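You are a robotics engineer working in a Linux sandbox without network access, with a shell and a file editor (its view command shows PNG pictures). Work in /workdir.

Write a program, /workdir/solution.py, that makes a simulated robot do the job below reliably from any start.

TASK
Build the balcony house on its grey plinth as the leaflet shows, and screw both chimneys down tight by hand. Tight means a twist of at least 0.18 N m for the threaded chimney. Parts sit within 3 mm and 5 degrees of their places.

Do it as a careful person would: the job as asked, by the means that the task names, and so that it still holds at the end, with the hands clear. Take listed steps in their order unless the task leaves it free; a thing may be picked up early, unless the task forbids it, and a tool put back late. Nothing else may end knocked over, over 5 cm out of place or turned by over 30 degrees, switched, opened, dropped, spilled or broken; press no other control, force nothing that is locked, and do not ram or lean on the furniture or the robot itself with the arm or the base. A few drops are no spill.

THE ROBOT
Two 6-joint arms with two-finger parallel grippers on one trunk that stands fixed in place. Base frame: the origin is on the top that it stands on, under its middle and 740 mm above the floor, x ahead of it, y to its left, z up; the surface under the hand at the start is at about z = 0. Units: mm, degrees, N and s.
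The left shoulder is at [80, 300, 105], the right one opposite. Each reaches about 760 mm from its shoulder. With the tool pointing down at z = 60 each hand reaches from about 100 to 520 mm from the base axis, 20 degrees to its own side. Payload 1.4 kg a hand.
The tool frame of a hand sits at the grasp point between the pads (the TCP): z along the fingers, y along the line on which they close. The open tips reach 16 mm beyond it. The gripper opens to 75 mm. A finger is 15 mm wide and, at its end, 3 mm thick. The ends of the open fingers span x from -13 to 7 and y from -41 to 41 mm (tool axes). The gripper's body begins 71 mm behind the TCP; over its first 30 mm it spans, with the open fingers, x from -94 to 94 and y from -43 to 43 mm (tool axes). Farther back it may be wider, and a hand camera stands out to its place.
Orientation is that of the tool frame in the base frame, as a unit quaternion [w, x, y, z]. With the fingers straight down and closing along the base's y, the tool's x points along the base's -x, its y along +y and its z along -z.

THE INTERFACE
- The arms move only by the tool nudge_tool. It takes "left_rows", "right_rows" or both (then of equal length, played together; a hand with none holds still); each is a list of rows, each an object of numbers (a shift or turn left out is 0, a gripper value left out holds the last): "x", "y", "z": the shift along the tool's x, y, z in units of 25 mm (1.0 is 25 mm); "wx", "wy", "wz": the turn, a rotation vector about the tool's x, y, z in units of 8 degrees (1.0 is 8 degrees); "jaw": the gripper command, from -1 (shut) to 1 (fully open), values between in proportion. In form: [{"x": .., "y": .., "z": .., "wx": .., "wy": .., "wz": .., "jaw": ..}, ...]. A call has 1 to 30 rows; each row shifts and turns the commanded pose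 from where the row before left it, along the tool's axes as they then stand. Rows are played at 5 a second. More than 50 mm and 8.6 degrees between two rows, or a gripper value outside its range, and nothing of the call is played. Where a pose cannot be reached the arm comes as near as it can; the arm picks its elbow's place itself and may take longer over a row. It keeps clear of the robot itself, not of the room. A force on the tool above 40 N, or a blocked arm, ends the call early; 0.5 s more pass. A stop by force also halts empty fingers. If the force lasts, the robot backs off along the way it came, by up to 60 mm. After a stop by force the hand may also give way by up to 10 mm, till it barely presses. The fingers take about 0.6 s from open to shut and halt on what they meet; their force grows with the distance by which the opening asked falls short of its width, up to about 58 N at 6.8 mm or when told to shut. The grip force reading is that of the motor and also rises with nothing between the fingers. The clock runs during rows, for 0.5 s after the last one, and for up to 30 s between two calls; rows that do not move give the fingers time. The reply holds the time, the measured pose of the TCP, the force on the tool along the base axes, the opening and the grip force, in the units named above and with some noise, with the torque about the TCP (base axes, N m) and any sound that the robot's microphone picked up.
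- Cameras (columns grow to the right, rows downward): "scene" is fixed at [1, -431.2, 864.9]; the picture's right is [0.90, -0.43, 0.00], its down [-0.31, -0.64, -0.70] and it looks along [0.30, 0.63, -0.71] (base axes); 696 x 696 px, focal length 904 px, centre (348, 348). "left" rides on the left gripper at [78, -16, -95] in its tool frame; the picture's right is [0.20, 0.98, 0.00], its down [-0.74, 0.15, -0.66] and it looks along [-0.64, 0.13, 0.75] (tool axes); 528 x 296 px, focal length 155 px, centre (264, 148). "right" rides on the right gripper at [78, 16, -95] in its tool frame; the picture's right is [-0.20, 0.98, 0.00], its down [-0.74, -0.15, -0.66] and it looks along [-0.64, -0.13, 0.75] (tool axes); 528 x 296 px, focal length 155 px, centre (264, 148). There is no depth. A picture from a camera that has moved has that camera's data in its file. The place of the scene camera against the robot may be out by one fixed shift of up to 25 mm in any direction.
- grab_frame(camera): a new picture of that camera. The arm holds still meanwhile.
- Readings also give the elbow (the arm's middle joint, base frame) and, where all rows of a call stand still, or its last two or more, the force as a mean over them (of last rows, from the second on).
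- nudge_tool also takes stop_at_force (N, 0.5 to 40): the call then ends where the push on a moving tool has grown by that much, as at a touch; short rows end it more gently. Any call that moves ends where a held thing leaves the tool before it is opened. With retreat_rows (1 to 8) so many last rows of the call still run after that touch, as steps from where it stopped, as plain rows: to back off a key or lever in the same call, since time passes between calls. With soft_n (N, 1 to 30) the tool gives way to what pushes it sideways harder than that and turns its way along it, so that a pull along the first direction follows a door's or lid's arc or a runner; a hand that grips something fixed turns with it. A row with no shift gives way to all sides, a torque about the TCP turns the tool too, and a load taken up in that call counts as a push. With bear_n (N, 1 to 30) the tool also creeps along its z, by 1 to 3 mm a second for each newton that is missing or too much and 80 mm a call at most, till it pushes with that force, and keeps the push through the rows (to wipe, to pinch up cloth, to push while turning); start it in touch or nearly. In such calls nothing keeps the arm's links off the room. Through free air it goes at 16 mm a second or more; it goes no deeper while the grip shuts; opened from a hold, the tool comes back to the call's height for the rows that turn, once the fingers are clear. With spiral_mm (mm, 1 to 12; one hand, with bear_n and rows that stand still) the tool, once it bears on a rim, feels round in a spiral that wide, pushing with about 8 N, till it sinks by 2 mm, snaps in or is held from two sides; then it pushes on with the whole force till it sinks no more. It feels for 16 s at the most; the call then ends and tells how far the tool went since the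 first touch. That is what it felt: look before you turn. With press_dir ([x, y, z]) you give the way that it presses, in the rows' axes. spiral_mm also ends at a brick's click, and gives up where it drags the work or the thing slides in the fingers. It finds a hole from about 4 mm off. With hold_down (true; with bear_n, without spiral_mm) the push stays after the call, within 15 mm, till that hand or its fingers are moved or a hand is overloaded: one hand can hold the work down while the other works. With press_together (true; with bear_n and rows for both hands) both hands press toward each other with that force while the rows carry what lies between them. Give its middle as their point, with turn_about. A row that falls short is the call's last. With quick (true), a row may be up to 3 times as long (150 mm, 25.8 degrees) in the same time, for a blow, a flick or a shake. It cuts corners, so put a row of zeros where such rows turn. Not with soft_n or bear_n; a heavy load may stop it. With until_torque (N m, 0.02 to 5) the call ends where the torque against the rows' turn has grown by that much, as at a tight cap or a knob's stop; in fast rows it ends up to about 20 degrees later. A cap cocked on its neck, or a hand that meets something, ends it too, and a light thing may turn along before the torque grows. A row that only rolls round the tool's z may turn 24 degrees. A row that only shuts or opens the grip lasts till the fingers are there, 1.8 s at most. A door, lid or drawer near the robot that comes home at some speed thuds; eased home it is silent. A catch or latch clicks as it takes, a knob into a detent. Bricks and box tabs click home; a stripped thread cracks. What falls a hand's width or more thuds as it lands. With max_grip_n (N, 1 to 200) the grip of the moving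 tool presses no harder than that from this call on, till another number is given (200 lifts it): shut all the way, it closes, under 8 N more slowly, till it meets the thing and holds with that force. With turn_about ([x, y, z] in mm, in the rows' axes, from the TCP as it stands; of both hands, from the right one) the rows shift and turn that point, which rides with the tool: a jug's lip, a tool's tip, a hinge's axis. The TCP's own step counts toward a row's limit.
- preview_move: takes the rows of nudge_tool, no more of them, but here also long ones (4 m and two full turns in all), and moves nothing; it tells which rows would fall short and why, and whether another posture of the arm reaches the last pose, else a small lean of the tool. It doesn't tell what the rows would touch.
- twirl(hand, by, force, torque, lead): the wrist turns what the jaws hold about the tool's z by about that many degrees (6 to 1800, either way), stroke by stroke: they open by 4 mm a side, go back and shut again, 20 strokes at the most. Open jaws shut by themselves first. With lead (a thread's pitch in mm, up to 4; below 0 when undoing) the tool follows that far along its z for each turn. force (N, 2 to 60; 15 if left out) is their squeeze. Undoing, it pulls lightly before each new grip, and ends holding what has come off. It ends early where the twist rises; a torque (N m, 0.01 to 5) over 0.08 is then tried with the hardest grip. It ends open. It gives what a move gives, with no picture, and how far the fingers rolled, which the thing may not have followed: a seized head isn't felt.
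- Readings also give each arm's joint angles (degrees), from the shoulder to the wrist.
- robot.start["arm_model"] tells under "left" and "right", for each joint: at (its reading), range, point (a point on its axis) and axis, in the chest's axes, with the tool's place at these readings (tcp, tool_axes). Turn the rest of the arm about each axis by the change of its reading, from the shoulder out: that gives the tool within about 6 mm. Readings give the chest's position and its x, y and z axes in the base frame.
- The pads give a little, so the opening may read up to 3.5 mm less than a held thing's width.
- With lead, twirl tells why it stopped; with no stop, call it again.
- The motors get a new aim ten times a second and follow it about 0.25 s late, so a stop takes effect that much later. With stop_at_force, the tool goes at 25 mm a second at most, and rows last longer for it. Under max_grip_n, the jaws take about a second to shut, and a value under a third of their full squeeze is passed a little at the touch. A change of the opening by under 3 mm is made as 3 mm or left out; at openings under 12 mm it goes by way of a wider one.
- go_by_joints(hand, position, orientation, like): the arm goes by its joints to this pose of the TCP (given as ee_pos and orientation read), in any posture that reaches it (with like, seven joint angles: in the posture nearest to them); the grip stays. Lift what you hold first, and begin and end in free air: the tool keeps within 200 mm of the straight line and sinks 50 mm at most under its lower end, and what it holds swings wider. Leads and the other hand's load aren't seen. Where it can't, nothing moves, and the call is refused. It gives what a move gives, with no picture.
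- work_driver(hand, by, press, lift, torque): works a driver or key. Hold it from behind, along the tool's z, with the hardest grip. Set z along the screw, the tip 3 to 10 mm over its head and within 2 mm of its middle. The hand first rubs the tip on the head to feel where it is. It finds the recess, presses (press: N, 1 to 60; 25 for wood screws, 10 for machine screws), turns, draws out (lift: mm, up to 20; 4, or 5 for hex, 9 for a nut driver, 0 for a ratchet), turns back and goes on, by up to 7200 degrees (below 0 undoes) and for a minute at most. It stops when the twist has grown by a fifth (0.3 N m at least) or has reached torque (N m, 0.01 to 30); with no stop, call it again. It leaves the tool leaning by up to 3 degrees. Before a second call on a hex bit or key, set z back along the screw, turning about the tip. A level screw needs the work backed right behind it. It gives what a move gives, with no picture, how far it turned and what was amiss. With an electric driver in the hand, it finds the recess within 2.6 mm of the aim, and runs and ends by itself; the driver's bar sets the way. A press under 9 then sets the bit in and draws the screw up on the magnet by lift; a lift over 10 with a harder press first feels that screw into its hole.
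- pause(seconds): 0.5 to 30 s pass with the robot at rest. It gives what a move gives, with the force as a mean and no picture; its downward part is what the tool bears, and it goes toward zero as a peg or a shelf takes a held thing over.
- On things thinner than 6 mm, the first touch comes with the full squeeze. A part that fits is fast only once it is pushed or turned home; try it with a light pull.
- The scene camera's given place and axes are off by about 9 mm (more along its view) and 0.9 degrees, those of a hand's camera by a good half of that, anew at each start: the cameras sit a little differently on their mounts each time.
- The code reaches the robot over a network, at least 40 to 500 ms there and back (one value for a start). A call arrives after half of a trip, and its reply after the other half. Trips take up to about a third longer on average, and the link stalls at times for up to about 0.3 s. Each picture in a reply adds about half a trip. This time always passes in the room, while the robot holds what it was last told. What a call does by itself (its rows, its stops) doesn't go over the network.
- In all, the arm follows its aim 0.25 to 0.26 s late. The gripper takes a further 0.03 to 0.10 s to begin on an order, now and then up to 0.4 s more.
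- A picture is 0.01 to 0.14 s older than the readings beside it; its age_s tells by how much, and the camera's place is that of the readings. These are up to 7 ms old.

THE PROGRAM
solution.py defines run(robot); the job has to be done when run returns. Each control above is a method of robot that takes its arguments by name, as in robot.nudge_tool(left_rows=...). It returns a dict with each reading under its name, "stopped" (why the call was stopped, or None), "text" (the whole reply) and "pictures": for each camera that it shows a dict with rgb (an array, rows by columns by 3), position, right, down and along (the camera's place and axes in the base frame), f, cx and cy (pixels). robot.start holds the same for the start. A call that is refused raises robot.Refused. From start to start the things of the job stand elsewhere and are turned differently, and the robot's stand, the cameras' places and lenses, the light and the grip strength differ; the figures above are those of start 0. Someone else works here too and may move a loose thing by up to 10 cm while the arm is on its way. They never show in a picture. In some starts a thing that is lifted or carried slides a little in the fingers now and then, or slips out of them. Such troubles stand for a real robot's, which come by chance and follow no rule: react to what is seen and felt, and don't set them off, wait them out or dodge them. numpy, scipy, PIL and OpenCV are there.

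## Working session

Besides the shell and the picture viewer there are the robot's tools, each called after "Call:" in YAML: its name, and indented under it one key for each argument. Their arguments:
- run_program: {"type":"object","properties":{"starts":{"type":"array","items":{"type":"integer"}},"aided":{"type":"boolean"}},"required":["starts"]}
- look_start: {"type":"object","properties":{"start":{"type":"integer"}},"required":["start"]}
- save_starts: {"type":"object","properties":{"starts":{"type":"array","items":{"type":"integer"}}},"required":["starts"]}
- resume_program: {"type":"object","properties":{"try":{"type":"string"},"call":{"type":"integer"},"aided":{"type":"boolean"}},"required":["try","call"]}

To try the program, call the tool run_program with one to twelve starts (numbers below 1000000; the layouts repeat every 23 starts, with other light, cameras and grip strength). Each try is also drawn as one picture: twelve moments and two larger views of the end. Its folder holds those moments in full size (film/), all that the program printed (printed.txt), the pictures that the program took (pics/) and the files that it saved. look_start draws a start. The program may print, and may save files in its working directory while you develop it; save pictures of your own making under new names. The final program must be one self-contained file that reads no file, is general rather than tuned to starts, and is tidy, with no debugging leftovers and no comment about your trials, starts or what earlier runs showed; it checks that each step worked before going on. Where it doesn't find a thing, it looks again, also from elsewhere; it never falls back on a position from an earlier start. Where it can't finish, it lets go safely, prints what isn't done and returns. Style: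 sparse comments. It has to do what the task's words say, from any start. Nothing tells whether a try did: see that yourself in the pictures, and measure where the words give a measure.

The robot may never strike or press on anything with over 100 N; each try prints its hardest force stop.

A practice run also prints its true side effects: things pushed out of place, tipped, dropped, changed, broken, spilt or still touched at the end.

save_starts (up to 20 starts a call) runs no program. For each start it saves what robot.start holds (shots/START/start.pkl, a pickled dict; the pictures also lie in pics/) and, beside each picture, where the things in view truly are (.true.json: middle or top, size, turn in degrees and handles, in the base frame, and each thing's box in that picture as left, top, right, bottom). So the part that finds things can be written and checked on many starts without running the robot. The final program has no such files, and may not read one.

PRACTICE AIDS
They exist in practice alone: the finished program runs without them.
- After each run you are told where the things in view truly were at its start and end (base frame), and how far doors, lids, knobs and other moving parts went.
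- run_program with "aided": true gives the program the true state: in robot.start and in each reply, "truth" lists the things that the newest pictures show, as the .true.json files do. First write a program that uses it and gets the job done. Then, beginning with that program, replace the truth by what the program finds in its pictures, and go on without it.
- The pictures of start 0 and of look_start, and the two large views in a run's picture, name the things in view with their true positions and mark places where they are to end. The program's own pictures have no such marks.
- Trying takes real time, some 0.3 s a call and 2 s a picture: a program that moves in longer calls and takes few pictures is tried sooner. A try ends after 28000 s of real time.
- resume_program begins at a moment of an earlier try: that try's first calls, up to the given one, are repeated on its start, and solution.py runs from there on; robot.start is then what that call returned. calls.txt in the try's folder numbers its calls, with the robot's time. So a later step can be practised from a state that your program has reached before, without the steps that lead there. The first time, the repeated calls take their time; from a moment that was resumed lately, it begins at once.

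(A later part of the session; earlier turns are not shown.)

```bash
cd /workdir && cat src/plan.py
```

```text
from arm import *

# ---------------------------------------------------------------- clearance, grasps and routes

AMPLE = 12.0
CLUTTER_HEIGHT = 62.0
CARRY_HEIGHT = 26.0
TABLE_RISE = 80.0
FINGER_PLAY = 12.0
LEG_COST = 12.0
PAD = 9.5
TURNING_LEAN = 42
MOST_LEAN = 76
# Ways to take a grasp: its tilt out of true, and the play of the open fingers.
SQUARELY = ((0, FINGER_PLAY),)
ANYHOW = SQUARELY + ((0, 5),) + tuple((k * tilt, FINGER_PLAY + tilt / 2) for tilt in (10, 16, 24) for k in BOTH)
# So far from an arm's foot and so skew to it, the house can be reached from its end and its front.
SITE_DISTANCE, SITE_SKEW = 380.0, 54.0


def spots(xs, ys, zs, axis, width, cost):
    return [(point, axis, width, cost) for point in itertools.product(xs, ys, zs)]


def storey_spots(height):
    return (spots((-58, 58), [1.65], [16], 1, 43.3, 1)
            + spots((-56, 0, 56), (-6, 11), [height / 2], 2, height, 5))


def panel_spots(half):
    return (spots([0], (-3.4, 3.4), (12, 31, 52), 0, 2 * half, 1) + spots([0], (-5.8, 5.8), (42, 52), 0, 2 * half, 3)
            + spots([0], (-3.4, 3.4), [31.4], 2, 62.8, 4) + spots((7 - half, half - 7), [0], (8, 31), 1, 8, 3))


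# Where the pads may meet on a part: point, closing axis, width, cost.
PINCHES = {
    "plinth": spots((-68, 68), [-32], [42], 1, 8.4, 0),
    "ground storey": spots((-42, 42), [1.65], [54], 1, 43.3, 0) + spots((-54, 54), [1.65], (40, 52), 1, 43.3, 0.5),
    "upper storey": spots([0], [0], [54], 1, 46.6, 0) + spots((-60, 60), [1.65], (40, 55), 1, 43.3, 1),
    "door": [((0, 0, 56), 0, 36, 0), ((0, 0, 54), 1, 8, 5)],
    "shutter": [((0, 0, 56), 0, 28, 0), ((0, 0, 54), 1, 8, 5)],
    "floor": [((x, -37.5, z), 1, 20, abs(x) / 25 + (z - 14.6) / 2) for x in (-36, 0, 36) for z in (14.6, 17.2)],
    "baluster": [((0, 0, 22), 1, 12.6, 0)],
    "handrail": [((x, 0, z), 1, 16, abs(x) / 25 + z - 8) for x in (-36, 0, 36) for z in (8, 10.4)],
    "roof": [((x, 0, z), 1, 22, abs(x) / 15 + (z - 29.4) / 2) for x in (-22, 0, 22) for z in (29.4, 32)],
    "chimney": [((0, 0, 20), 1, 24.2, 0)],
}
# More of them, for a part that has fallen over or is hard to get at.
SPARE_PINCHES = {
    "ground storey": storey_spots(70) + spots((-19, 19), [0], (16, 54), 1, 46.6, 2),
    "upper storey": storey_spots(72) + spots([0], [0], [16], 1, 46.6, 1),
    "door": panel_spots(18),
    "shutter": panel_spots(14),
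    "floor": spots((-68, 68), [-37.5], [14.6], 1, 20, 8) + spots((-66, 0, 66), [-37.5], [8.9], 2, 17.8, 5)
    + spots((-66, 0, 66), [35], [3.4], 2, 6.8, 4),
    "baluster": spots((-1.2, 1.2), [0], [22], 1, 12.6, 1) + spots((-3.5, 3.5), [0], [24], 1, 12.6, 2)
    + spots((-1.2, 1.2), [0], [19.7], 2, 39.4, 4),
    "handrail": spots((-63, 63), [0], [8], 1, 16, 8) + spots((-63, 63), (-3, 3), [5.4], 2, 10.8, 8)
    + spots((-36, 0, 36), (-6, 6), [5.4], 2, 10.8, 2),
    "roof": spots((-70, 70), [0], [29.4], 1, 22, 14) + spots((-72, 72), [0], [18], 2, 36, 8)
    + spots((-24, 0, 24), (-9, 9), [18], 2, 36, 3),
    "chimney": spots([0], [0], [13], 1, 22.5, 2) + spots((-2, 2), [0], [15], 2, 30, 5),
}
# Let go in the first attitude, a part drops into the second.
TIPPED = {"handrail": [(rx(40), rx(0))], "roof": [(rx(42), rx(0))], "chimney": [(rx(102), rx(85.2))],
          "floor": [(T, rx(0)) for T in (rx(-35), rx(35), ry(-30), ry(30))]}
# The leaflet's order. A part has its seat on a host, meets its guide at entry above the seat,
# and is let go at release above it.
Step = collections.namedtuple("Step", "name host seat entry release")
STEPS = [Step("ground storey", "plinth", (0, 27.7, 19.7), 192.3, 0),
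         Step("door", "ground storey", (0, -15.25, 4.7), 65.3, 22),
         Step("floor", "plinth", (0, 5.5, 89.7), 122.3, 0),
         Step("upper storey", "plinth", (0, 27.7, 96.5), 115.5, 0),
         *[Step("shutter", "upper storey", (30 * k, -15.25, 4.7), 67.3, 24) for k in BOTH],
         *[Step("baluster", "floor", (x, -37.5, 7.8), 10, 0) for x in PEG_X],
         Step("handrail", "floor", (0, -37.5, 39.8), 7.4, 0),
         Step("roof", "plinth", (0, 28, 168.5), 43.5, 0),
         *[Step("chimney", "plinth", (45 * k, 28, 204.5), 7.5, 0) for k in BOTH]]
Leg = collections.namedtuple("Leg", "part arm take opening grasp width place rest twin final")
Stop = collections.namedtuple("Stop", "place rest cost to_go arrive leave")
Drag = collections.namedtuple("Drag", "arm grasp width path")
HULL_CUTS = {"plinth": range(6), "floor": (0, 1, 2), "roof": (0, 1, 2), "baluster": (0, 5, 6)}


class Stuck(Setback):
    def __init__(self, part):
        super().__init__(f"neither hand can get at the {part.name}")
        self.part = part


def hulls(name, T):
    """A thing as rounded boxes: frame, half sizes, radius."""
    if name == "leaflet":
        return [(T @ shift((0, -29, 132)) @ rx(-27) @ shift((0, 20, 0)), np.array([210, 20, 150]), 4)]
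    shape, cuts = SHAPES[name], HULL_CUTS.get(name, (0, None))
    bounds = [(shape.low[a:b].min(0), shape.high[a:b].max(0)) for a, b in zip(cuts, cuts[1:])]
    return [(T @ shift((low + high) / 2), (high - low) / 2, 0) for low, high in bounds]


def capsule(T, a, b, radius):
    a, b = apply(T, [a, b])
    frame = shift((a + b) / 2)
    frame[:3, :3] = np.linalg.svd([b - a])[2].T
    return frame, np.array([norm(b - a) / 2, 0, 0]), radius


@functools.cache
def skin(name):
    points = []
    for T, half, _ in hulls(name, np.eye(4)):
        grid = lattice(*(np.linspace(-h, h, int(h / 8) + 2) for h in half)).reshape(-1, 3)
        points.append(apply(T, grid[np.isclose(abs(grid), half).any(1)]))
    return np.concatenate(points)


def gaps(points, radii, obstacles, enough=AMPLE):
    """For each row of spheres, the least clearance from the obstacles."""
    flat = np.ascontiguousarray(points.reshape(-1, 3).T, np.float32)
    r = np.broadcast_to(np.float32(radii), points.shape[:-1]).ravel()
    least = np.full(len(r), enough, float)
    for T, half, radius in obstacles:
        reach = np.float32(abs(T[:3, :3]) @ half + radius + enough)
        near = np.nonzero(abs(flat[1] - np.float32(T[1, 3])) - r < reach[1])[0]
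        for axis in (0, 2):
            near = near[abs(flat[axis, near] - T[axis, 3]) - r[near] < reach[axis]]
        if len(near):
            out = abs((flat[:, near].T - T[:3, 3]) @ T[:3, :3]) - half
            gap = norm(out.clip(0)) + out.max(1).clip(None, 0) - radius - r[near]
            least[near] = np.minimum(least[near], gap)
    return least.reshape(points.shape[:-1]).min(-1)


def beads(a, b, radius, spacing=None):
    count = int(norm(np.subtract(a, b)) / (spacing or 1.3 * radius)) + 2
    return np.c_[np.linspace(a, b, count), np.full(count, radius)]


@functools.cache
def hand_spheres(hand):
    """Centres, radii with a margin, and the way in which each moves with the jaws."""
    finger = []
    for z in (14.5, 9, 2, -7, -18, -32, -48, -59):
        x, inner, outer = (np.interp(-z, -FINGER[:, 0], FINGER[:, k]) for k in (1, 2, 3))
        r, y = (outer - inner) / 2, (outer + inner) / 2
        finger.append(beads((x - 1 + r, y, z), (7 - r, y, z), r + 0.5 + (14.5 - z) / 25, 5 + 2 * r))
    finger = np.concatenate(finger)
    y = -20 * SIDE[hand]
    body = np.concatenate([beads((-86, k, -78), (-8, k, -78), 21) for k in (-26, 0, 26)] + [
        beads((80, y, -106), (88, y, -122), 25), beads((15, y / 2, -123), (60, y, -123), 19)])
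    spheres = np.r_[finger, finger * (1, -1, 1, 1), body]
    return spheres[:, :3], spheres[:, 3], np.repeat([0.5, -0.5, 0], [len(finger), len(finger), len(body)])


def hand_points(hand, opening):
    centres, radii, side = hand_spheres(hand)
    return centres + np.multiply.outer(opening, side)[..., None] * (0, 1, 0), radii


LIMB_SPHERES = [(k, beads(a, b, r + 7)) for k, a, b, r in LIMBS[2:]]


def opening_for(width):
    return np.minimum(width + FINGER_PLAY, FULLY_OPEN)


def backed(tools, distance):
    """Tool poses drawn back as steeply as the plane of the fingers allows."""
    across = tools[..., :3, 1]
    return shift(distance * unit(UP - across * across[..., 2:])) @ tools


@functools.cache
def grasps(name, spare=False):
    """Tool poses in a part's frame, with their widths and costs."""
    found = []
    for point, axis, width, cost in PINCHES[name] + (SPARE_PINCHES[name] if spare else []):
        across = (rz(90), np.eye(4), rx(90))[axis]
        flips = (0,) if name in SYMMETRY and axis < 2 else (0, 180)
        points, radii = hand_points("left", opening_for(width))
        for flip, lean in itertools.product(flips, np.arange(-180, 180, 7.5) if spare else range(-42, 71, 7)):
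            T = shift(point) @ across @ rz(flip) @ ry(180 - lean) @ shift(-PAD * UP)
            if gaps(apply(T, points)[None], radii, hulls(name, np.eye(4)))[0] > 0:
                awkward = abs(lean - TURNING_LEAN) / 5 if name == "chimney" else abs(lean) / 30
                found.append((T, width, cost + (0 if spare else awkward)))
    return tuple(np.array(column) for column in zip(*found))


@functools.lru_cache(6)
def takes(name, spare, ways):
    """Each grasp on each twin in each way: tool poses, openings and costs."""
    tools, widths, costs = grasps(name, spare)
    twin, tilt, play = (np.array(column) for column in zip(*[(T, *way) for T in twins(name) for way in ways]))
    tools = twin @ tools[:, None] @ shift(PAD * UP) @ rx(tilt) @ raised(np.eye(4), -PAD - abs(tilt) / 7)
    return tools, np.minimum(widths[:, None] + play, FULLY_OPEN), (costs[:, None] + abs(play - FINGER_PLAY)) / 2


def between(arm, a, b, mm, degrees):
    """Evenly spaced postures from one to another."""
    T = fk(arm.hand, np.linspace(a, b, 7))
    distance, angle = apart(T[:-1], T[1:])
    return np.linspace(a, b, int(6 * max(distance.max() / mm, angle.max() / degrees)) + 2)


def leeway(q):
    return np.minimum(q - LOW - (0, 0, 28, 0, 8, 0), HIGH - q - (0, 0, 0, 0, 8, 0)).min(-1)


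def rest_joints(arm, outward=70.0):
    return arm.joints(shift(arm.foot) @ rz(outward * SIDE[arm.hand]) @ shift((arm.rest_reach, 0, 285)) @ ry(145))


def arm_hulls(arm, q):
    """An arm with the wide berth that the other one has to give it."""
    links = arm.model(q)
    return [capsule(links[k], a, b, radius + 14) for k, a, b, radius in LIMBS] + [
        (links[-1] @ shift((0, 0, -60)), np.array([100, 55, 76]), 19)]


def carried(arm):
    return apply(inv(arm.tool) @ arm.held.world, skin(arm.held.name)) if arm.held else None


def sweep_gaps(paths, part):
    """The room between a part and the plinth on each of its paths."""
    rim = skin("plinth")[(skin("plinth")[:, 2] < 1) & (abs(skin("plinth")[:, :2]) > (84, 59)).any(1)]
    return gaps(apply_all(paths, rim + 5 * UP).reshape(len(paths), -1, 3), 0, hulls(part.name, part.world), 30)


class Room:
    """The things on the table and the two arms, and ways to move among them."""

    def __init__(self, robot):
        self.robot, self.arms = robot, [Arm(robot, hand) for hand in SIDE]
        self.parts, self.reserved, self.strip = [], [], None
        self.setbacks, self.chains = 0, {}
        self.arms[0].other, self.arms[1].other = self.arms[::-1]

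    def named(self, name):
        return [part for part in self.parts if part.name == name]

    @property
    def plinth(self):
        return self.named("plinth")[0]

    def house(self):
        return [part for part in self.parts if self.plinth in part.chain()]

    def loose(self):
        return [p for p in self.parts if p.parent is None and p.name not in FIXTURES + ("plinth",)]

    def missing(self):
        return [name for name in STOCK if lacking(name, self.parts) > (name == "leaflet")]

    @property
    def unknown_height(self):
        """How high things may reach that are not in the model."""
        if self.strip is None:
            return 228.0
        return max([CLUTTER_HEIGHT] + [2 * SHAPES[name].radius + 15 for name in self.missing() if name not in FIXTURES])

    def clutter(self):
        """Blocks over the table round the kit's strip, where other things may stand."""
        half = (self.strip[1] - self.strip[0]) / 2 + (5, 25)
        return [(shift((*(self.strip.mean(0) + (half + 1000) * way), 0)), np.array([1000, 1000, CLUTTER_HEIGHT]), 0)
                for way in ((1, 0), (0, -1), (0, 1))]

    def things(self, without=()):
        return [hull for p in self.parts if p not in without for hull in hulls(p.name, p.world)] + [
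            capsule(np.eye(4), *piece) for piece in MAST]

    def obstacles(self, arm, without=()):
        return self.things([*without, arm.held]) + arm_hulls(arm.other, arm.other.q)

    def clearances(self, arm, q, opening, obstacles, ground=0.0, load=None):
        """For each posture, the room left to the arm itself, the ground, the first joint's axis and the obstacles."""
        links = arm.model(q)
        points, radii = hand_points(arm.hand, opening)
        shy = radii + 8 + 20 * (hand_spheres(arm.hand)[0][:, 0] > 70)
        if load is not None:
            points, radii, shy = np.r_[points, load], *(np.r_[r, np.full(len(load), 4.0)] for r in (radii, shy))
        points = apply_all(links[-1], points)
        shoulder = [capsule(np.eye(4), *piece[1:]) for piece in LIMBS[1:3]]
        own = np.minimum(gaps(apply_all(inv(links[1]), points), shy, shoulder),
                         gaps(points, shy, [capsule(shift(arm.foot), (0, 0, 0), (0, 0, 70), 45),
                                            capsule(shift(arm.foot), (0, 0, 65), (0, 0, 70), 60)]))
        points = np.concatenate([points] + [apply_all(links[k], s[:, :3]) for k, s in LIMB_SPHERES[::-1]], 1)
        radii = np.concatenate([radii] + [s[:, 3] for _, s in LIMB_SPHERES[::-1]])
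        height = (points[..., 2] - radii)[:, :-len(LIMB_SPHERES[0][1])].min(1) - ground
        height = height if ground else np.where(height > 0, AMPLE, height)
        off_axis = ((links[4] - links[0])[..., 3] * links[0][..., 0]).sum(1) - 70
        return np.array([own, height, off_axis, gaps(points, radii, obstacles)])

    def clearance(self, *args):
        return self.clearances(*args).min(0)

    def strain(self, arm, tools, opening, obstacles, rise=0.0):
        """The cost of coming down on tool poses from a height; infinite where it can't be done."""
        opening = np.broadcast_to(opening, tools.shape[:-2]).ravel()
        flat, costs = tools.reshape(-1, 4, 4), np.full(len(opening), np.inf)
        steep = np.nonzero(flat[:, 2, 2] < -math.cos(math.radians(MOST_LEAN)))[0]
        centres, radii, side = hand_spheres(arm.hand)
        obstacles, bulky = obstacles + arm_hulls(arm.other, rest_joints(arm.other)), centres[:, 2] < -70
        for i in np.array_split(steep, len(steep) // 2000 + 1):
            i = i[(flat[i, 2, :3] @ centres.T + np.outer(flat[i, 2, 1] * opening[i], side) - radii).min(1) > -flat[i, 2, 3]]
            cost, least = np.zeros(len(i)), np.full(len(i), AMPLE)
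            for height in np.roll(np.linspace(rise, 0, math.ceil(rise / 28) + 1), 1):
                q = arm.joints(backed(flat[i], height))
                here = (6 / (leeway(q).clip(0) + 2) + q[:, 1].clip(25) / 20 - 1.25
< truncated lines 309-334 >
...share) @ arm.tool
            wanted = here + share * (there - here) + 28 * cells[:, 1:2] * unit(np.cross(UP, there - here))
            tools[:, :3, 3] = wanted - tools[:, :3, :3] @ load.mean(0)
            tools[:, 2, 3] = levels[cells[:, 2]] - (tools[:, 2, :3] @ load.T).min(1)
            q = arm.joints(tools)
            column = (cells[:, 0] % last == 0) & (cells[:, 1] == 0)
            cells, tools, q, column = (x[column | (leeway(q) > 0)] for x in (cells, tools, q, column))
            first, final = (norm(cells - (k * last, 0, levels.searchsorted(lows[k]))).argmin() for k in (0, 1))
            free = self.clearance(arm, q, arm.width, obstacles + self.clutter(), 4, load) > 7
            free[column] = (self.clearance(arm, q[column], arm.width, obstacles) > -2) & (leeway(q[column]) > -4)
            cost = 1 + levels[cells[:, 2]].clip(0, 160) / 25 + 4 * (1 - gaps(apply_all(tools, load), 0, obstacles, 32).clip(0) / 32) * 3
            a, b = cKDTree(cells).query_pairs(1.8, output_type="ndarray").T
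            jump = abs(q[a] - q[b]).max(1)
            length = (np.maximum(norm(tools[a, :3, 3] - tools[b, :3, 3]), 4 * jump) + 1) * (cost[a] + cost[b])
            for _ in range(8):
                open_ = free[a] & free[b] & (jump < 30)
                graph = coo_matrix((length[open_], (a[open_], b[open_])), (len(q), len(q)))
                onward, nodes = dijkstra(graph, False, final, True)[1], [first]
                while onward[nodes[-1]] >= 0:
                    nodes.append(onward[nodes[-1]])
                if nodes[-1] != final:
                    break
                hops = np.array([nodes[:-1], nodes[1:]])
                tight = self.clearance(arm, q[hops].mean(0), arm.width, obstacles, 0, load) < 5
                hit = hops[tight & ~column[hops]]
                if not len(hit):
                    return np.concatenate([between(arm, *q[hop], 42, 8.2)[1:] for hop in hops.T] + [q[[final]]])
                free[hit] = False
        log("no low route")  # DEV
        return self.route(arm, arm.joints(goal))

    def route(self, arm, goal, opening=None):
        """A free way through joint space, with less room asked for near its ends."""
        obstacles, opening, load, ground = self.obstacles(arm), max(arm.width, opening or 0), carried(arm), self.unknown_height

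        def room(q):
            return self.clearances(arm, q, opening, obstacles, ground, load)

        def free(a, b):
            q = between(arm, a, b, 14, 6)
            need = (at_ends[:, None] - 1.5 + 0.6 * norm(q[:, None] - ends)).min(2).clip(None, AMPLE - 0.1)
            return (room(q) >= need).all()

        ends = np.array([arm.q, goal])
        at_ends = room(ends)
        trees, link = ([[ends[0]]], [[ends[1]]]), list(ends) if free(*ends) else None
        for k in range(0 if link else 500):
            mine, theirs = trees[k % 2], trees[1 - k % 2]
            branch = mine[RANDOM.integers(len(mine))]
            step = (RANDOM.normal(size=6) * (0.6, 0.6, 0.7, 0.9, 0.6, 1) - (0, 0.5, 0.4, 0, 0, 0)) * min(9 + k / 2, 30)
            via = (branch[-1] + step + (theirs[0][0] - branch[-1]) * RANDOM.uniform(0, 1, 6) ** 2)
            via = via.clip(np.maximum(LOW, (-120, -45, 30, -80, 10, -180)), HIGH - (2, 2, 2, 4, 10, 4))
            if room(via[None]).min() < AMPLE - 0.1 or not free(branch[-1], via):
                continue
            mine.append(branch + [via])
            near = sorted(theirs, key=lambda b: norm(b[-1] - via) + 15 * len(b))[:3]
            joined = next((mine[-1] + b[::-1] for b in near if free(via, b[-1])), None)
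            if joined:
                link = joined[::-1] if k % 2 else joined
                break
        if link is None:
            raise Setback(f"no free way for the {arm.hand} arm")
        for k in range(len(link) - 2, 0, -1):
            if free(link[k - 1], link[k + 1]):
                del link[k]
        return np.concatenate([between(arm, a, b, 34, 8) for a, b in zip(link, link[1:])] + [ends[1:]])[1:]

    def travel(self, arm, goal, opening=None):
        arm.follow(self.route(arm, goal, opening), opening)

    def park(self, arm):
        if abs(arm.q - rest_joints(arm)).max() > 5:
            self.travel(arm, rest_joints(arm))

    def use(self, arm):
        self.park(arm.other)
        return arm

    def free_places(self, part, count, spare):
        """Random places on the kit's strip with room all round: where to let go, where the part then rests, costs."""
        ways = [(T, T) for T in rests(part.name)[:None if spare else 1]]
        for T, rest in TIPPED.get(part.name, []) * spare:
            edge, rest = part.shape.corners[apply(T, part.shape.corners)[:, 2].argmin()], on_table(part.name, rest)
            ways += [(shift(apply(rest, edge) + 5 * UP) @ T @ shift(-edge), rest)] * 2
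        ways = RANDOM.choice(np.array(ways), 1500)
        xy = RANDOM.uniform(*self.strip, (len(ways), 2))
        poses = (shift(np.c_[xy, np.zeros(len(xy))]) @ rz(RANDOM.uniform(0, 360, len(xy))))[:, None] @ ways
        luck = RANDOM.uniform(0, 15, len(poses))
        for k, stop in enumerate(self.chains.pop(part.name, [])):
            poses[k], luck[k] = stop[:2], 99
        points = apply_all(poses[:, 1], skin(part.name))
        tippy = (points[..., 2].max(1) / np.ptp(part.shape.corners, axis=0).min() - 1.6).clip(0)
        feet = [(shift(arm.foot), np.array([42, 100, 20]), 0) for arm in self.arms]
        gap = gaps(points, 0, self.things([part]) + self.reserved + feet, 30)
        gap *= ((points[..., :2] > self.strip[0]) & (points[..., :2] < self.strip[1])).all((1, 2))
        best = np.argsort(-gap - luck)
        best = best[gap[best] > 12][:count]
        return poses[best, 0], poses[best, 1], ((30 - gap) / 6 + tippy)[best]

    def reach_costs(self, name, poses, obstacles, rise=TABLE_RISE, spare=False, ways=SQUARELY):
        """Costs by pose, arm, grasp and way of taking that grasp."""
        tools, openings, costs = takes(name, spare, ways)
        tools, top = poses[..., None, None, :, :] @ tools, apply_all(poses, SHAPES[name].corners)[..., 2].max(-1)
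        costs = np.where(top[..., None, None] - tools[..., 2, 3] < TABLE_RISE - 35, costs, np.inf)
        return np.stack([costs + self.strain(arm, tools, openings, obstacles, rise) for arm in self.arms], -3)

    def blocker(self, part, pose, **how):
        """A loose part that keeps the hands from a pose."""
        near = sorted((p for p in self.loose() if p is not part), key=lambda p: norm(p.middle - pose[:3, 3]))
        for k, other in enumerate(near[:7]):
            if self.reach_costs(part.name, pose, self.things([part] + near[:k + 1]), **how).min() < np.inf:
                return other
        raise Stuck(part) if pose is part.T else Setback(f"neither hand can get at the place of the {part.name}")

    def next_leg(self, part, goal=None, rise=0.0, depth=0):
        """The next carry that brings a part nearer to its goal, or with none out of the way."""
        obstacles = self.things([part])
        if depth > 3:
            raise Setback(f"the {part.name} is hemmed in")
        if goal is not None and self.reach_costs(part.name, goal, obstacles, rise).min() == np.inf:
            return self.next_leg(self.blocker(part, goal, rise=rise), depth=depth + 1)
        for spare, ways in itertools.product((False, True)[part.upset:], (SQUARELY, ANYHOW)):
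            start = self.reach_costs(part.name, part.world, obstacles, spare=spare, ways=ways)
            leg = start.min() < np.inf and self.first_leg(part, goal, rise, spare, ways, start)
            if leg:
                return leg
        return self.next_leg(self.blocker(part, part.T, spare=True, ways=ANYHOW), depth=depth + 1)

    def first_leg(self, part, goal, rise, spare, ways, start):
        """Tries ever more places to change the grasp at, till a short chain of carries is found."""
        reach = functools.partial(self.reach_costs, part.name, obstacles=self.things([part]), spare=spare)
        count = np.clip((9000 if spare else 2500) * len(ways) // start[0].size, 6, 60)
        start = start + RANDOM.uniform(0, 2 * min(self.setbacks, 4), start.shape)
        stops = [Stop(part.world, part.world, np.inf, np.inf, start, start)]
        if goal is not None:
            arrive = reach(goal, rise=rise)
            arrive[self.arms.index(self.builder().other)] += 10
            stops.append(Stop(goal, goal, 0, 0, arrive, arrive))
        for batch in range(14):
            arrive, leave = (np.array([getattr(s, way).min(2).ravel() for s in stops]) for way in ("arrive", "leave"))
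            legs = np.array([(arrive + row).min(1) for row in leave]) + LEG_COST + [s.cost for s in stops]
            to_go = np.array([s.to_go for s in stops])
            for _ in range(4):
                to_go = np.minimum(to_go, (legs + to_go).min(1))
            if to_go[0] < LEG_COST * (2.1 + 0.6 * batch if batch < 13 else 99):
                onward = (legs + to_go).argmin(1)
                n = onward[0]
                self.chains[part.name] = [stops[k] for k in (onward[n], onward[onward[n]]) if k > 1]
                (tools, widths, _), (tool, opening, _) = grasps(part.name, spare), takes(part.name, spare, ways)
                a, g = divmod((leave[0] + arrive[n]).argmin(), len(tools))
                k, twin = start[a, g].argmin(), twins(part.name)[stops[n].arrive[a, g].argmin()]
                self.dbg = batch, to_go[0], k % len(ways), spare  # DEV
                return Leg(part, self.arms[a], tool[g, k], opening[g, k], tools[g], widths[g],
                           stops[n].place, stops[n].rest, twin, stops[n].place is goal)
            places, rested, costs = self.free_places(part, count, spare)
            for place, rest, cost, arrive in zip(places, rested, costs, reach(places)):
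                leave = arrive if np.allclose(place, rest) else reach(rest)
                stops.append(Stop(place, rest, cost, 8 * LEG_COST * (goal is not None) + 8 * (rest[2, 2] < 0.9), arrive, leave))
        return None

    def plan_shove(self, part):
        """A push through a part's middle with the shut fingertips: the arm, its first pose and the slide."""
        points, others, n = apply(part.world, skin(part.name)), self.things([part]), 700
        slides = rz(RANDOM.uniform(0, 360, n))[:, :3, 0] * RANDOM.uniform(25, 110, (n, 1))
        room = np.array([gaps(points + share * slides[:, None], 0, others, 60) for share in np.linspace(0, 1, 9)])
        ends = (part.middle + slides)[:, :2]
        from_house = gaps((part.middle + slides)[:, None], 0, hulls("plinth", self.plinth.world), 90)
        gain = room[-1] / 3 + from_house / 5 - norm(slides) / 20 - norm(ends - ends.clip(*self.strip)) / 3
        keep = np.nonzero((room > min(room[0, 0], 4) - 1.5).all(0))[0]
        keep, tries = RANDOM.choice(keep, 9000 * bool(len(keep))), []
        slides, ways = slides[keep], unit(slides[keep])
        hand, radii = hand_points("left", 0)
        tools = turned_about(0 * UP, RANDOM.uniform(-50, 50, (len(keep), 3)) * (1, 1, 0)) @ rz(
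            RANDOM.uniform(0, 360, len(keep))) @ ry(180) @ shift(-14 * UP)
        back = ((part.middle - points) @ ways.T).max(0) + RANDOM.uniform(-8, 14, len(keep))
        tools = shift((part.middle - back[:, None] * ways) * (1, 1, 0)) @ tools
        tools = raised(tools, points[:, 2].min() + 1 - (apply_all(tools, hand)[..., 2] - radii).min(1))
        for arm in self.arms:
            cost = self.strain(arm, tools, 0, self.things(), TABLE_RISE) - gain[keep]
            for share in (1, 0.75, 0.5, 0.25):
                i = np.nonzero(cost < np.inf)[0]
                cost[i] += self.strain(arm, shift(share * slides[i]) @ tools[i], 0, others, TABLE_RISE * (share == 1)) / 4
            tries += [(cost[i], arm, tools[i], slides[i]) for i in np.argsort(cost)[:1] if cost[i] < np.inf]
        if not tries:
            raise Setback(f"neither hand can get at the {part.name}, even to push it")
        return min(tries, key=lambda t: t[0])[1:]

    def builder(self):
        return min(self.arms, key=lambda arm: norm(arm.foot - self.plinth.middle))

    def handy(self, plinth, slack):
        out = plinth.world[:3, 3] - self.builder().foot
        skew = abs(wrap(heading(plinth.world[:, 1]) - heading(out)))
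        return abs(skew - SITE_SKEW) < slack and abs(norm(out) - SITE_DISTANCE) < 35 + 2 * slack

    def shuts_in(self, site, without):
        """Whether a house on that site would keep the hands from a part."""
        house = hulls("plinth", site) + [(site @ shift((0, 15, 140)), np.array([85, 57, 50]), 0)]
        near = [p for p in self.loose() if p not in without and norm(p.middle - site[:3, 3]) < 220]
        return any(self.reach_costs(p.name, p.world, self.things([p, *without]) + house, spare=p.upset, ways=ANYHOW).min() > 12
                   for p in sorted(near, key=lambda p: norm(p.middle - site[:3, 3])))

    def plan_drag(self, plinth):
        """A way to slide the plinth to a handy pose that disturbs few parts."""
        arm, here, n = self.builder(), plinth.world, 1500
        bearing = heading(here[:3, 3] - arm.foot) + RANDOM.normal(0, 10, n)
        distance, skew = SITE_DISTANCE + RANDOM.uniform(-40, 35, n), SITE_SKEW * RANDOM.choice(BOTH, n)
        slide = arm.foot + rz(bearing)[:, :3, 0] * distance[:, None] - here[:3, 3]
        swivel, share = wrap(bearing + skew - heading(here[:, 1])), np.linspace(0, 1, 13)
        bulge = RANDOM.normal(size=(n, 1, 3)) * (15, 15, 0) * np.sin(np.pi * share)[:, None]
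        paths = shift(slide[:, None] * share[:, None] + bulge) @ here @ rz(
            swivel[:, None] * share ** RANDOM.uniform(1, 2, (n, 1)))
        cost = abs(swivel) / 40 + (norm(slide) + norm(bulge).max(1) + distance) / 80
        movable = [p for p in self.loose() if not p.racked]
        for part in self.parts:
            if part is not plinth and part.parent is None:
                gap, at_first = sweep_gaps(paths[:, 1:], part), sweep_gaps(paths[:1, :1], part)[0]
                cost += (3 if part in movable else 100) * (gap < min(9, at_first - 1)) - gap / 30
        tools, widths, grasp_costs = grasps("plinth")
        for _ in range(60):
            path = paths[cost.argmin()]
            cost += 50 * (apart(path[-1], paths[:, -1]) < np.array([[12], [20]])).all(0)
            gone = [p for p in movable if sweep_gaps(path[None, 1:], p)[0] < 9]
            obstacles, opening = self.things([plinth, *gone]), opening_for(widths)
            total = grasp_costs + np.max([
                self.strain(arm, T @ tools, opening, obstacles + hulls("plinth", T), TABLE_RISE * (k in (0, len(path) - 1)))
                for k, T in enumerate(path)], 0)
            if total.min() < np.inf and not self.shuts_in(path[-1], [plinth, *gone]):
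                return Drag(arm, tools[total.argmin()], widths[total.argmin()], path)
        raise Setback("found no way to turn the plinth")
```

```bash
cd /workdir && cat dev.py ed.py; cat src/parts.py
```

```text
import pickle, time, json, sys, io, traceback
cv2.setNumThreads(1)
np.set_printoptions(precision=2, suppress=True, linewidth=220, legacy='1.25')
sys.path.insert(0, '/workdir')
from vw import overlay, mont
NAME={'house plinth':'plinth','ground storey':'ground storey','upper storey':'upper storey','balcony floor':'floor','tiled roof':'roof','handrail':'handrail','baluster':'baluster','threaded chimney':'chimney','house door':'door','balcony shutter':'shutter'}
import ctypes; TRIM = ctypes.CDLL(None).malloc_trim
class Enough(BaseException): pass
class Proxy:
    def __init__(s, robot): s.r = robot; s.n = 0; s.start = robot.start; s.Refused = robot.Refused; s.clock = 0; s.truth = None
    def __getattr__(s, name):
        def call(**k):
            if os.path.exists('/workdir/STOP') or os.path.exists('STOP'): raise Enough('stop file')
            TRIM(0)
            out = getattr(s.r, name)(**k); s.n += 1; s.clock = out.get('clock', s.clock); s.truth = out.get('truth', s.truth)
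            TRUTH.append((s.n, [(NAME[t['name']], t['centre'], t['yaw']) for t in s.truth or [] if t['name'] in NAME]))
            if out.get('stopped'): log('STOPPED', out['stopped'])
            for line in out.get('text', '').splitlines():
                if not line.startswith(('clock', 'left_', 'right_', 'chest', 'stopped', 'stops so far')) and 'joints allow' not in line and name != 'grab_frame': log('HEARD', line[:200])
            return out
        return call
PROXY = None; TRUTH = []
def log(*a, level=1):
    a = [round(float(x), 2) if isinstance(x, (float, np.floating)) else np.array(x, float) if isinstance(x, tuple) else x for x in a]
    with open('log.txt', 'a') as f: print(f'[{PROXY.n} {PROXY.clock:.0f}s cpu{time.process_time():.0f}]' if level == 1 else '    ', *a, file=f)
def snap(tag, views, outlines=()):
    mont([overlay(v, outlines, size=(520, 400)) for v in views], 3, f's_{PROXY.n:04d}_{tag.replace(" ", "")}.jpg')
class Saver(pickle.Pickler):
    def persistent_id(s, o):
        if isinstance(o, Proxy): return 'PROXY'
        if isinstance(o, type) and globals().get(o.__name__) is o: return o.__name__
        if isinstance(o, Shape):
            for k, v in SHAPES.items():
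                if v is o: return 'shape:' + k
class Loader(pickle.Unpickler):
    def persistent_load(s, k): return SHAPES[k[6:]] if k.startswith('shape:') else globals()[k]
def save(o, name):
    with open(name, 'wb') as f: Saver(f).dump(o)
def checkpoint(job):
    job.dev_shots = None; save(job, f'ck_{PROXY.n}.pkl')
def versus_truth(job):
    out = []
    for p in job.parts:
        c = [t for t in PROXY.truth or [] if NAME.get(t['name']) == p.name]
        if c:
            t = min(c, key=lambda t: norm(p.middle - t['centre'])); d = p.middle - t['centre']
            out.append(f"{p.name[:3]} {d[0]:.0f},{d[1]:.0f},{d[2]:.0f}" + (f"/{wrap(heading(p.world[:, 0]) - t['yaw'], 360 / SYMMETRY.get(p.name, 1)):.0f}" if p.name != 'baluster' else ''))
    log('vs truth', ' | '.join(out))
def relative_truth(job, part, step):
    tr = PROXY.truth or []
    pl = [t for t in tr if t['name'] == 'house plinth']; c = [t for t in tr if NAME.get(t['name']) == part.name]
    if pl and c:
        t = min(c, key=lambda t: norm(part.middle - t['centre'])); P = shift(np.subtract(pl[0]['centre'], (0, 0, 106))) @ rz(pl[0]['yaw'])
        seat = apply(inv(job.plinth.world) @ job.seat(step), part.shape.middle)
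        log('   TRUE rel', apply(inv(P), t['centre']) - seat, wrap(t['yaw'] - pl[0]['yaw']), 'tilt', t.get('tilt'), 'est', apply(inv(job.plinth.world), part.middle) - seat, rotvec((inv(job.plinth.world) @ part.world)[:3, :3]) if part.name not in SYMMETRY else '', 'plinth', pl[0]['centre'], pl[0]['yaw'])
MOVES = []
def record(arm, n): MOVES.append((PROXY.n, arm.hand, n, getattr(arm, 'wanted', arm.q), arm.q, arm.aim, arm.sag, arm.force, arm.held.name if arm.held else None))
def keep_views(job, views):
    if len([f for f in os.listdir('.') if f.startswith('views_')]) < 8: save((job, views, PROXY.truth), f'views_{PROXY.n}.pkl')
def final_truth(job):
    seen = {}
    for t in PROXY.truth or []: seen[t['name'], tuple(t['centre'])] = t
    pl = [t for t in seen.values() if t['name'] == 'house plinth'][0]
    P = shift(np.subtract(pl['centre'], (0, 0, 106))) @ rz(pl['yaw'])
    log('FINAL', ' | '.join(f"{NAME[t['name']][:3]} {np.round(apply(inv(P), t['centre']), 1)} {wrap(t['yaw'] - pl['yaw']):.0f} t{t.get('tilt')}" for t in seen.values() if t['name'] in NAME))
CFG = json.load(open('/workdir/cfg.json'))
START = os.getcwd().split('start')[-1]
LUCK = np.random.default_rng([CFG.get('seed', 0), int(START) if START.isdigit() else 0])
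_haul, _advance = Job.haul, Job.advance
def haul(self, arm, tool):
    name = arm.held.name; self.dev_drops = getattr(self, 'dev_drops', [])
    if self.dev_drops.count(name) < CFG.get('inject', {}).get(START, []).count(name[:3]) and self.leg.final:
        self.dev_drops.append(name)
        path = self.low_route(arm, tool); k = min(len(path) - 2, int(len(path) * LUCK.uniform(0.4, 1.4)))
        arm.play(path[:k]); log('INJECT', name, k, len(path), arm.held.middle)
        arm.play(path[k:k + 2], arm.width + 12); arm.jaws(0)
        raise Setback('injected drop')
    _haul(self, arm, tool)
def advance(self, step):
    if STEPS.index(step) >= CFG.get('steps', 99) or PROXY.clock > CFG.get('clock', 1e9): raise Enough('enough')
    if CFG.get('noscrew') and START in CFG['noscrew'] and step in self.fitted: return self.tight.add(step)
    self.dev_shoves = getattr(self, 'dev_shoves', [])
    if START in CFG.get('shove', []) and step.name in getattr(self, 'dev_drops', []) and step.name not in self.dev_shoves:
        c = [p for p in self.loose() if p.name == step.name]
        if c: self.dev_shoves.append(step.name); self.shove_next = True; raise Stuck(c[-1])
    _advance(self, step)
Job.haul, Job.advance = haul, advance
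def run(robot):
    global PROXY
    PROXY = Proxy(robot)
    try:
        if robot.start.get('clock', 1) > 0:
            f = open('/workdir/resume.txt').read().split(); PROXY.n = int(f[1])
            job = Loader(open(f'/workdir/runs/{f[0]}/ck_{f[1]}.pkl', 'rb')).load()
            job.amiss = set()
            if CFG.get('confirm'): job.confirm(list(job.fitted)[-1])
        else:
            job = Job(PROXY)
        job.build()
        job.finish()
        if PROXY.truth and not job.undone(): final_truth(job)
    except (Exception, Enough): log(traceback.format_exc())
    pickle.dump(MOVES, open('moves.pkl', 'wb')); pickle.dump(TRUTH, open('truth.pkl', 'wb'))
def sub(f,a,b,c=1):
    f=f if '/' in f or f.endswith('.py') else f'/workdir/src/{f}.py'
    s=open(f).read(); assert s.count(a)>=1,(f,a); open(f,'w').write(s.replace(a,b,c))
def swap(f,start,end,new):
    f=f if '/' in f or f.endswith('.py') else f'/workdir/src/{f}.py'
    s=open(f).read(); i=s.index(start); j=s.index(end,i+len(start)) if end else len(s); open(f,'w').write(s[:i]+new+s[j:])
from solid import *

# ---------------------------------------------------------------- the kit and the robot's body

PEG_PITCH = 36
PEG_X = [k * PEG_PITCH for k in (-1.5, -0.5, 0.5, 1.5)]


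def storey(height, slots, half, frame, paint):
    solids = [box(WHITE, -70, 70, -10.5, 23.3, 0, height)]
    walls = [-70] + [x + k * half for x in slots for k in BOTH] + [70]
    solids += [box(WHITE, a, b, -20, -10.5, 0, height) for a, b in zip(walls[::2], walls[1::2])]
    for x in slots:
        solids.append(box(paint, x - half, x + half, -20, -10.5, 0, 4.7))
        solids += [box(paint, x + k * frame, x + k * (frame + 8), -23.3, -20, 0, height - 0.8)
                   for k in BOTH]
    return solids + [hole(45 * k, 0.3, z, 4.2) for k in BOTH for z in (0, height)]


def panel(paint, half, pane, sill):
    return [box(paint, -half, half, -4, 4, 0, 62.8)] + [
        patch(DARK, 1.3 * k, pane * k, y, sill, 57) for k in BOTH for y in (-4, 4)]


SOLIDS = {
    "plinth": [box(STONE, -84.7, 84.7, -59.7, 59.7, 0, 19.7)]
    + [drum(STEEL, 45 * k, 28, 19.7, 212, 2.9) for k in BOTH]
    + [box(BLUE, 68 * k - 4.2, 68 * k + 4.2, -36.2, -27.8, 19.7, 90) for k in BOTH],
    "ground storey": storey(70, [0], 18.5, 15, BLUE)
    + [patch(RED, 23 * k, 70 * k, -20, 0, 20) for k in BOTH]
    + [patch(BLUE, 34.3 * k, 55.7 * k, -20, 30, 55) for k in BOTH],
    "door": panel(GREEN, 18, 11.8, 40.2),
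    "floor": [box(BROWN, -78, 78, -27.5, 47.5, 0, 6.8), box(BROWN, -78, 78, -47.5, -27.5, 0, 17.8)]
    + [hole(45 * k, 22.5, z, 4.6) for k in BOTH for z in (0, 6.8)]
    + [hole(x, -37.5, 17.8, 4.8) for x in PEG_X],
    "upper storey": storey(72, [-30, 30], 14.5, 11, RED),
    "shutter": panel(YELLOW, 14, 8.9, 43),
    "baluster": [drum(BLUE, 0, 0, *d, sides=12) for d in (
        (0, 10, 3.8), (10, 13.5, 6.3), (13.5, 19, 4.4, 6.2), (19, 29.3, 6.2, 4.4),
        (29.3, 32, 6.3), (32, 39.4, 2.9))],
    "handrail": [box(RED, -70, 70, -8, 8, 0, 10.8)] + [hole(x, 0, z, 4) for x in PEG_X for z in (0, 10.8)],
    "roof": [beam(CLAY, -88, 88, [(-46, 0), (46, 0), (46, 5), (11, 21.5), (-11, 21.5), (-46, 5)]),
             box(CLAY, -88, 88, -11, 11, 20, 36)] + [hole(45 * k, 0, z, 4) for k in BOTH for z in (0, 36)],
    "chimney": [drum(WHITE, 0, 0, *d, sides=8) for d in (
        (0, 24, 10.1), (24, 26.8, 12.1), (26.8, 30, 12.1, 5.8))] + [hole(0, 0, z, 5.4) for z in (0, 30)],
    "door rack": [box(WOOD, -85, 85, -15, 15, 0, 17.8)],
    "peg rack": [box(WOOD, -85, 85, -14, 14, 0, 15)]
    + [hole(x, 0, 15, 5) for x in (-63, -21, 21, 63)],
    "leaflet": [beam(PAPER, -210, 210, [(-96.5, 0), (-94, 0), (39, 264), (37, 265)]),
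                box(PAPER, -210, 210, -90, 96.5, 0, 1.5)],
}
SHAPES = {name: Shape(solids) for name, solids in SOLIDS.items()}

# Sections of a finger from its tip back: z, least x, inner and outer y.
FINGER = np.array([(14.6, -4.4, 0, 2.75), (3.6, -16, 0.4, 4.8), (-11.8, -29.3, 0.95, 7.6),
                   (-51.2, -63.5, 3.4, 24.2), (-62, -100, 4.1, 26)])
FINGER_FACE = 5.8
# Capsules round the arm: frame, two ends, radius.
LIMBS = [(0, (0, 0, -85), (5, 0, -30), 45), (1, (0, -16, 0), (0, 16, 0), 40),
         (1, (0, 0, 40), (0, 0, 230), 35), (2, (0, -16, 0), (0, 16, 0), 40),
         (2, (-55, -16, 20), (-55, 16, 20), 36), (2, (-52, 0, 40), (0, 0, 250), 31),
         (3, (0, -12, 0), (0, 12, 0), 34), (3, (-70, 0, 72), (0, 0, 72), 34),
         (3, (-10, 0, 20), (-10, 0, 60), 34), (5, (0, 0, 0), (0, 0, 65), 30)]
MAST = [((-12, 0, 0), (-12, 0, 35), 66), ((-15, 0, 60), (-165, 0, 580), 36),
        ((-155, 0, 600), (-145, 0, 740), 60)]


@functools.lru_cache(8)
def hand_shape(width, rim):
    half = width / 2
    solids = [box(ROBOT, -102, 8 + rim, -max(43, half + 26 + rim), max(43, half + 26 + rim), -130, -64 + rim)]
    for k in BOTH:
        rings = [np.array([(x - rim, a - rim, z), (FINGER_FACE + rim, a - rim, z),
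                           (FINGER_FACE + rim, b + rim, z), (x - rim, b + rim, z)]) + (0, half, rim)
                 for z, x, a, b in FINGER]
        solids += [(ROBOT, a * (1, k, 1), b * (1, k, 1), "sharp") for a, b in zip(rings, rings[1:])]
    return Shape(solids)


LIMB_SHAPES = {k: Shape([limb(a, b, r + 3) for j, a, b, r in LIMBS if j == k]) for k in (0, 1, 2, 3, 5)}
LIMB_SHAPES[6] = Shape([box(ROBOT, -15, 100, -36, 36, -135, -104)])
MAST_BODY = Node(np.eye(4), shape=Shape([limb(*m) for m in MAST]))
```

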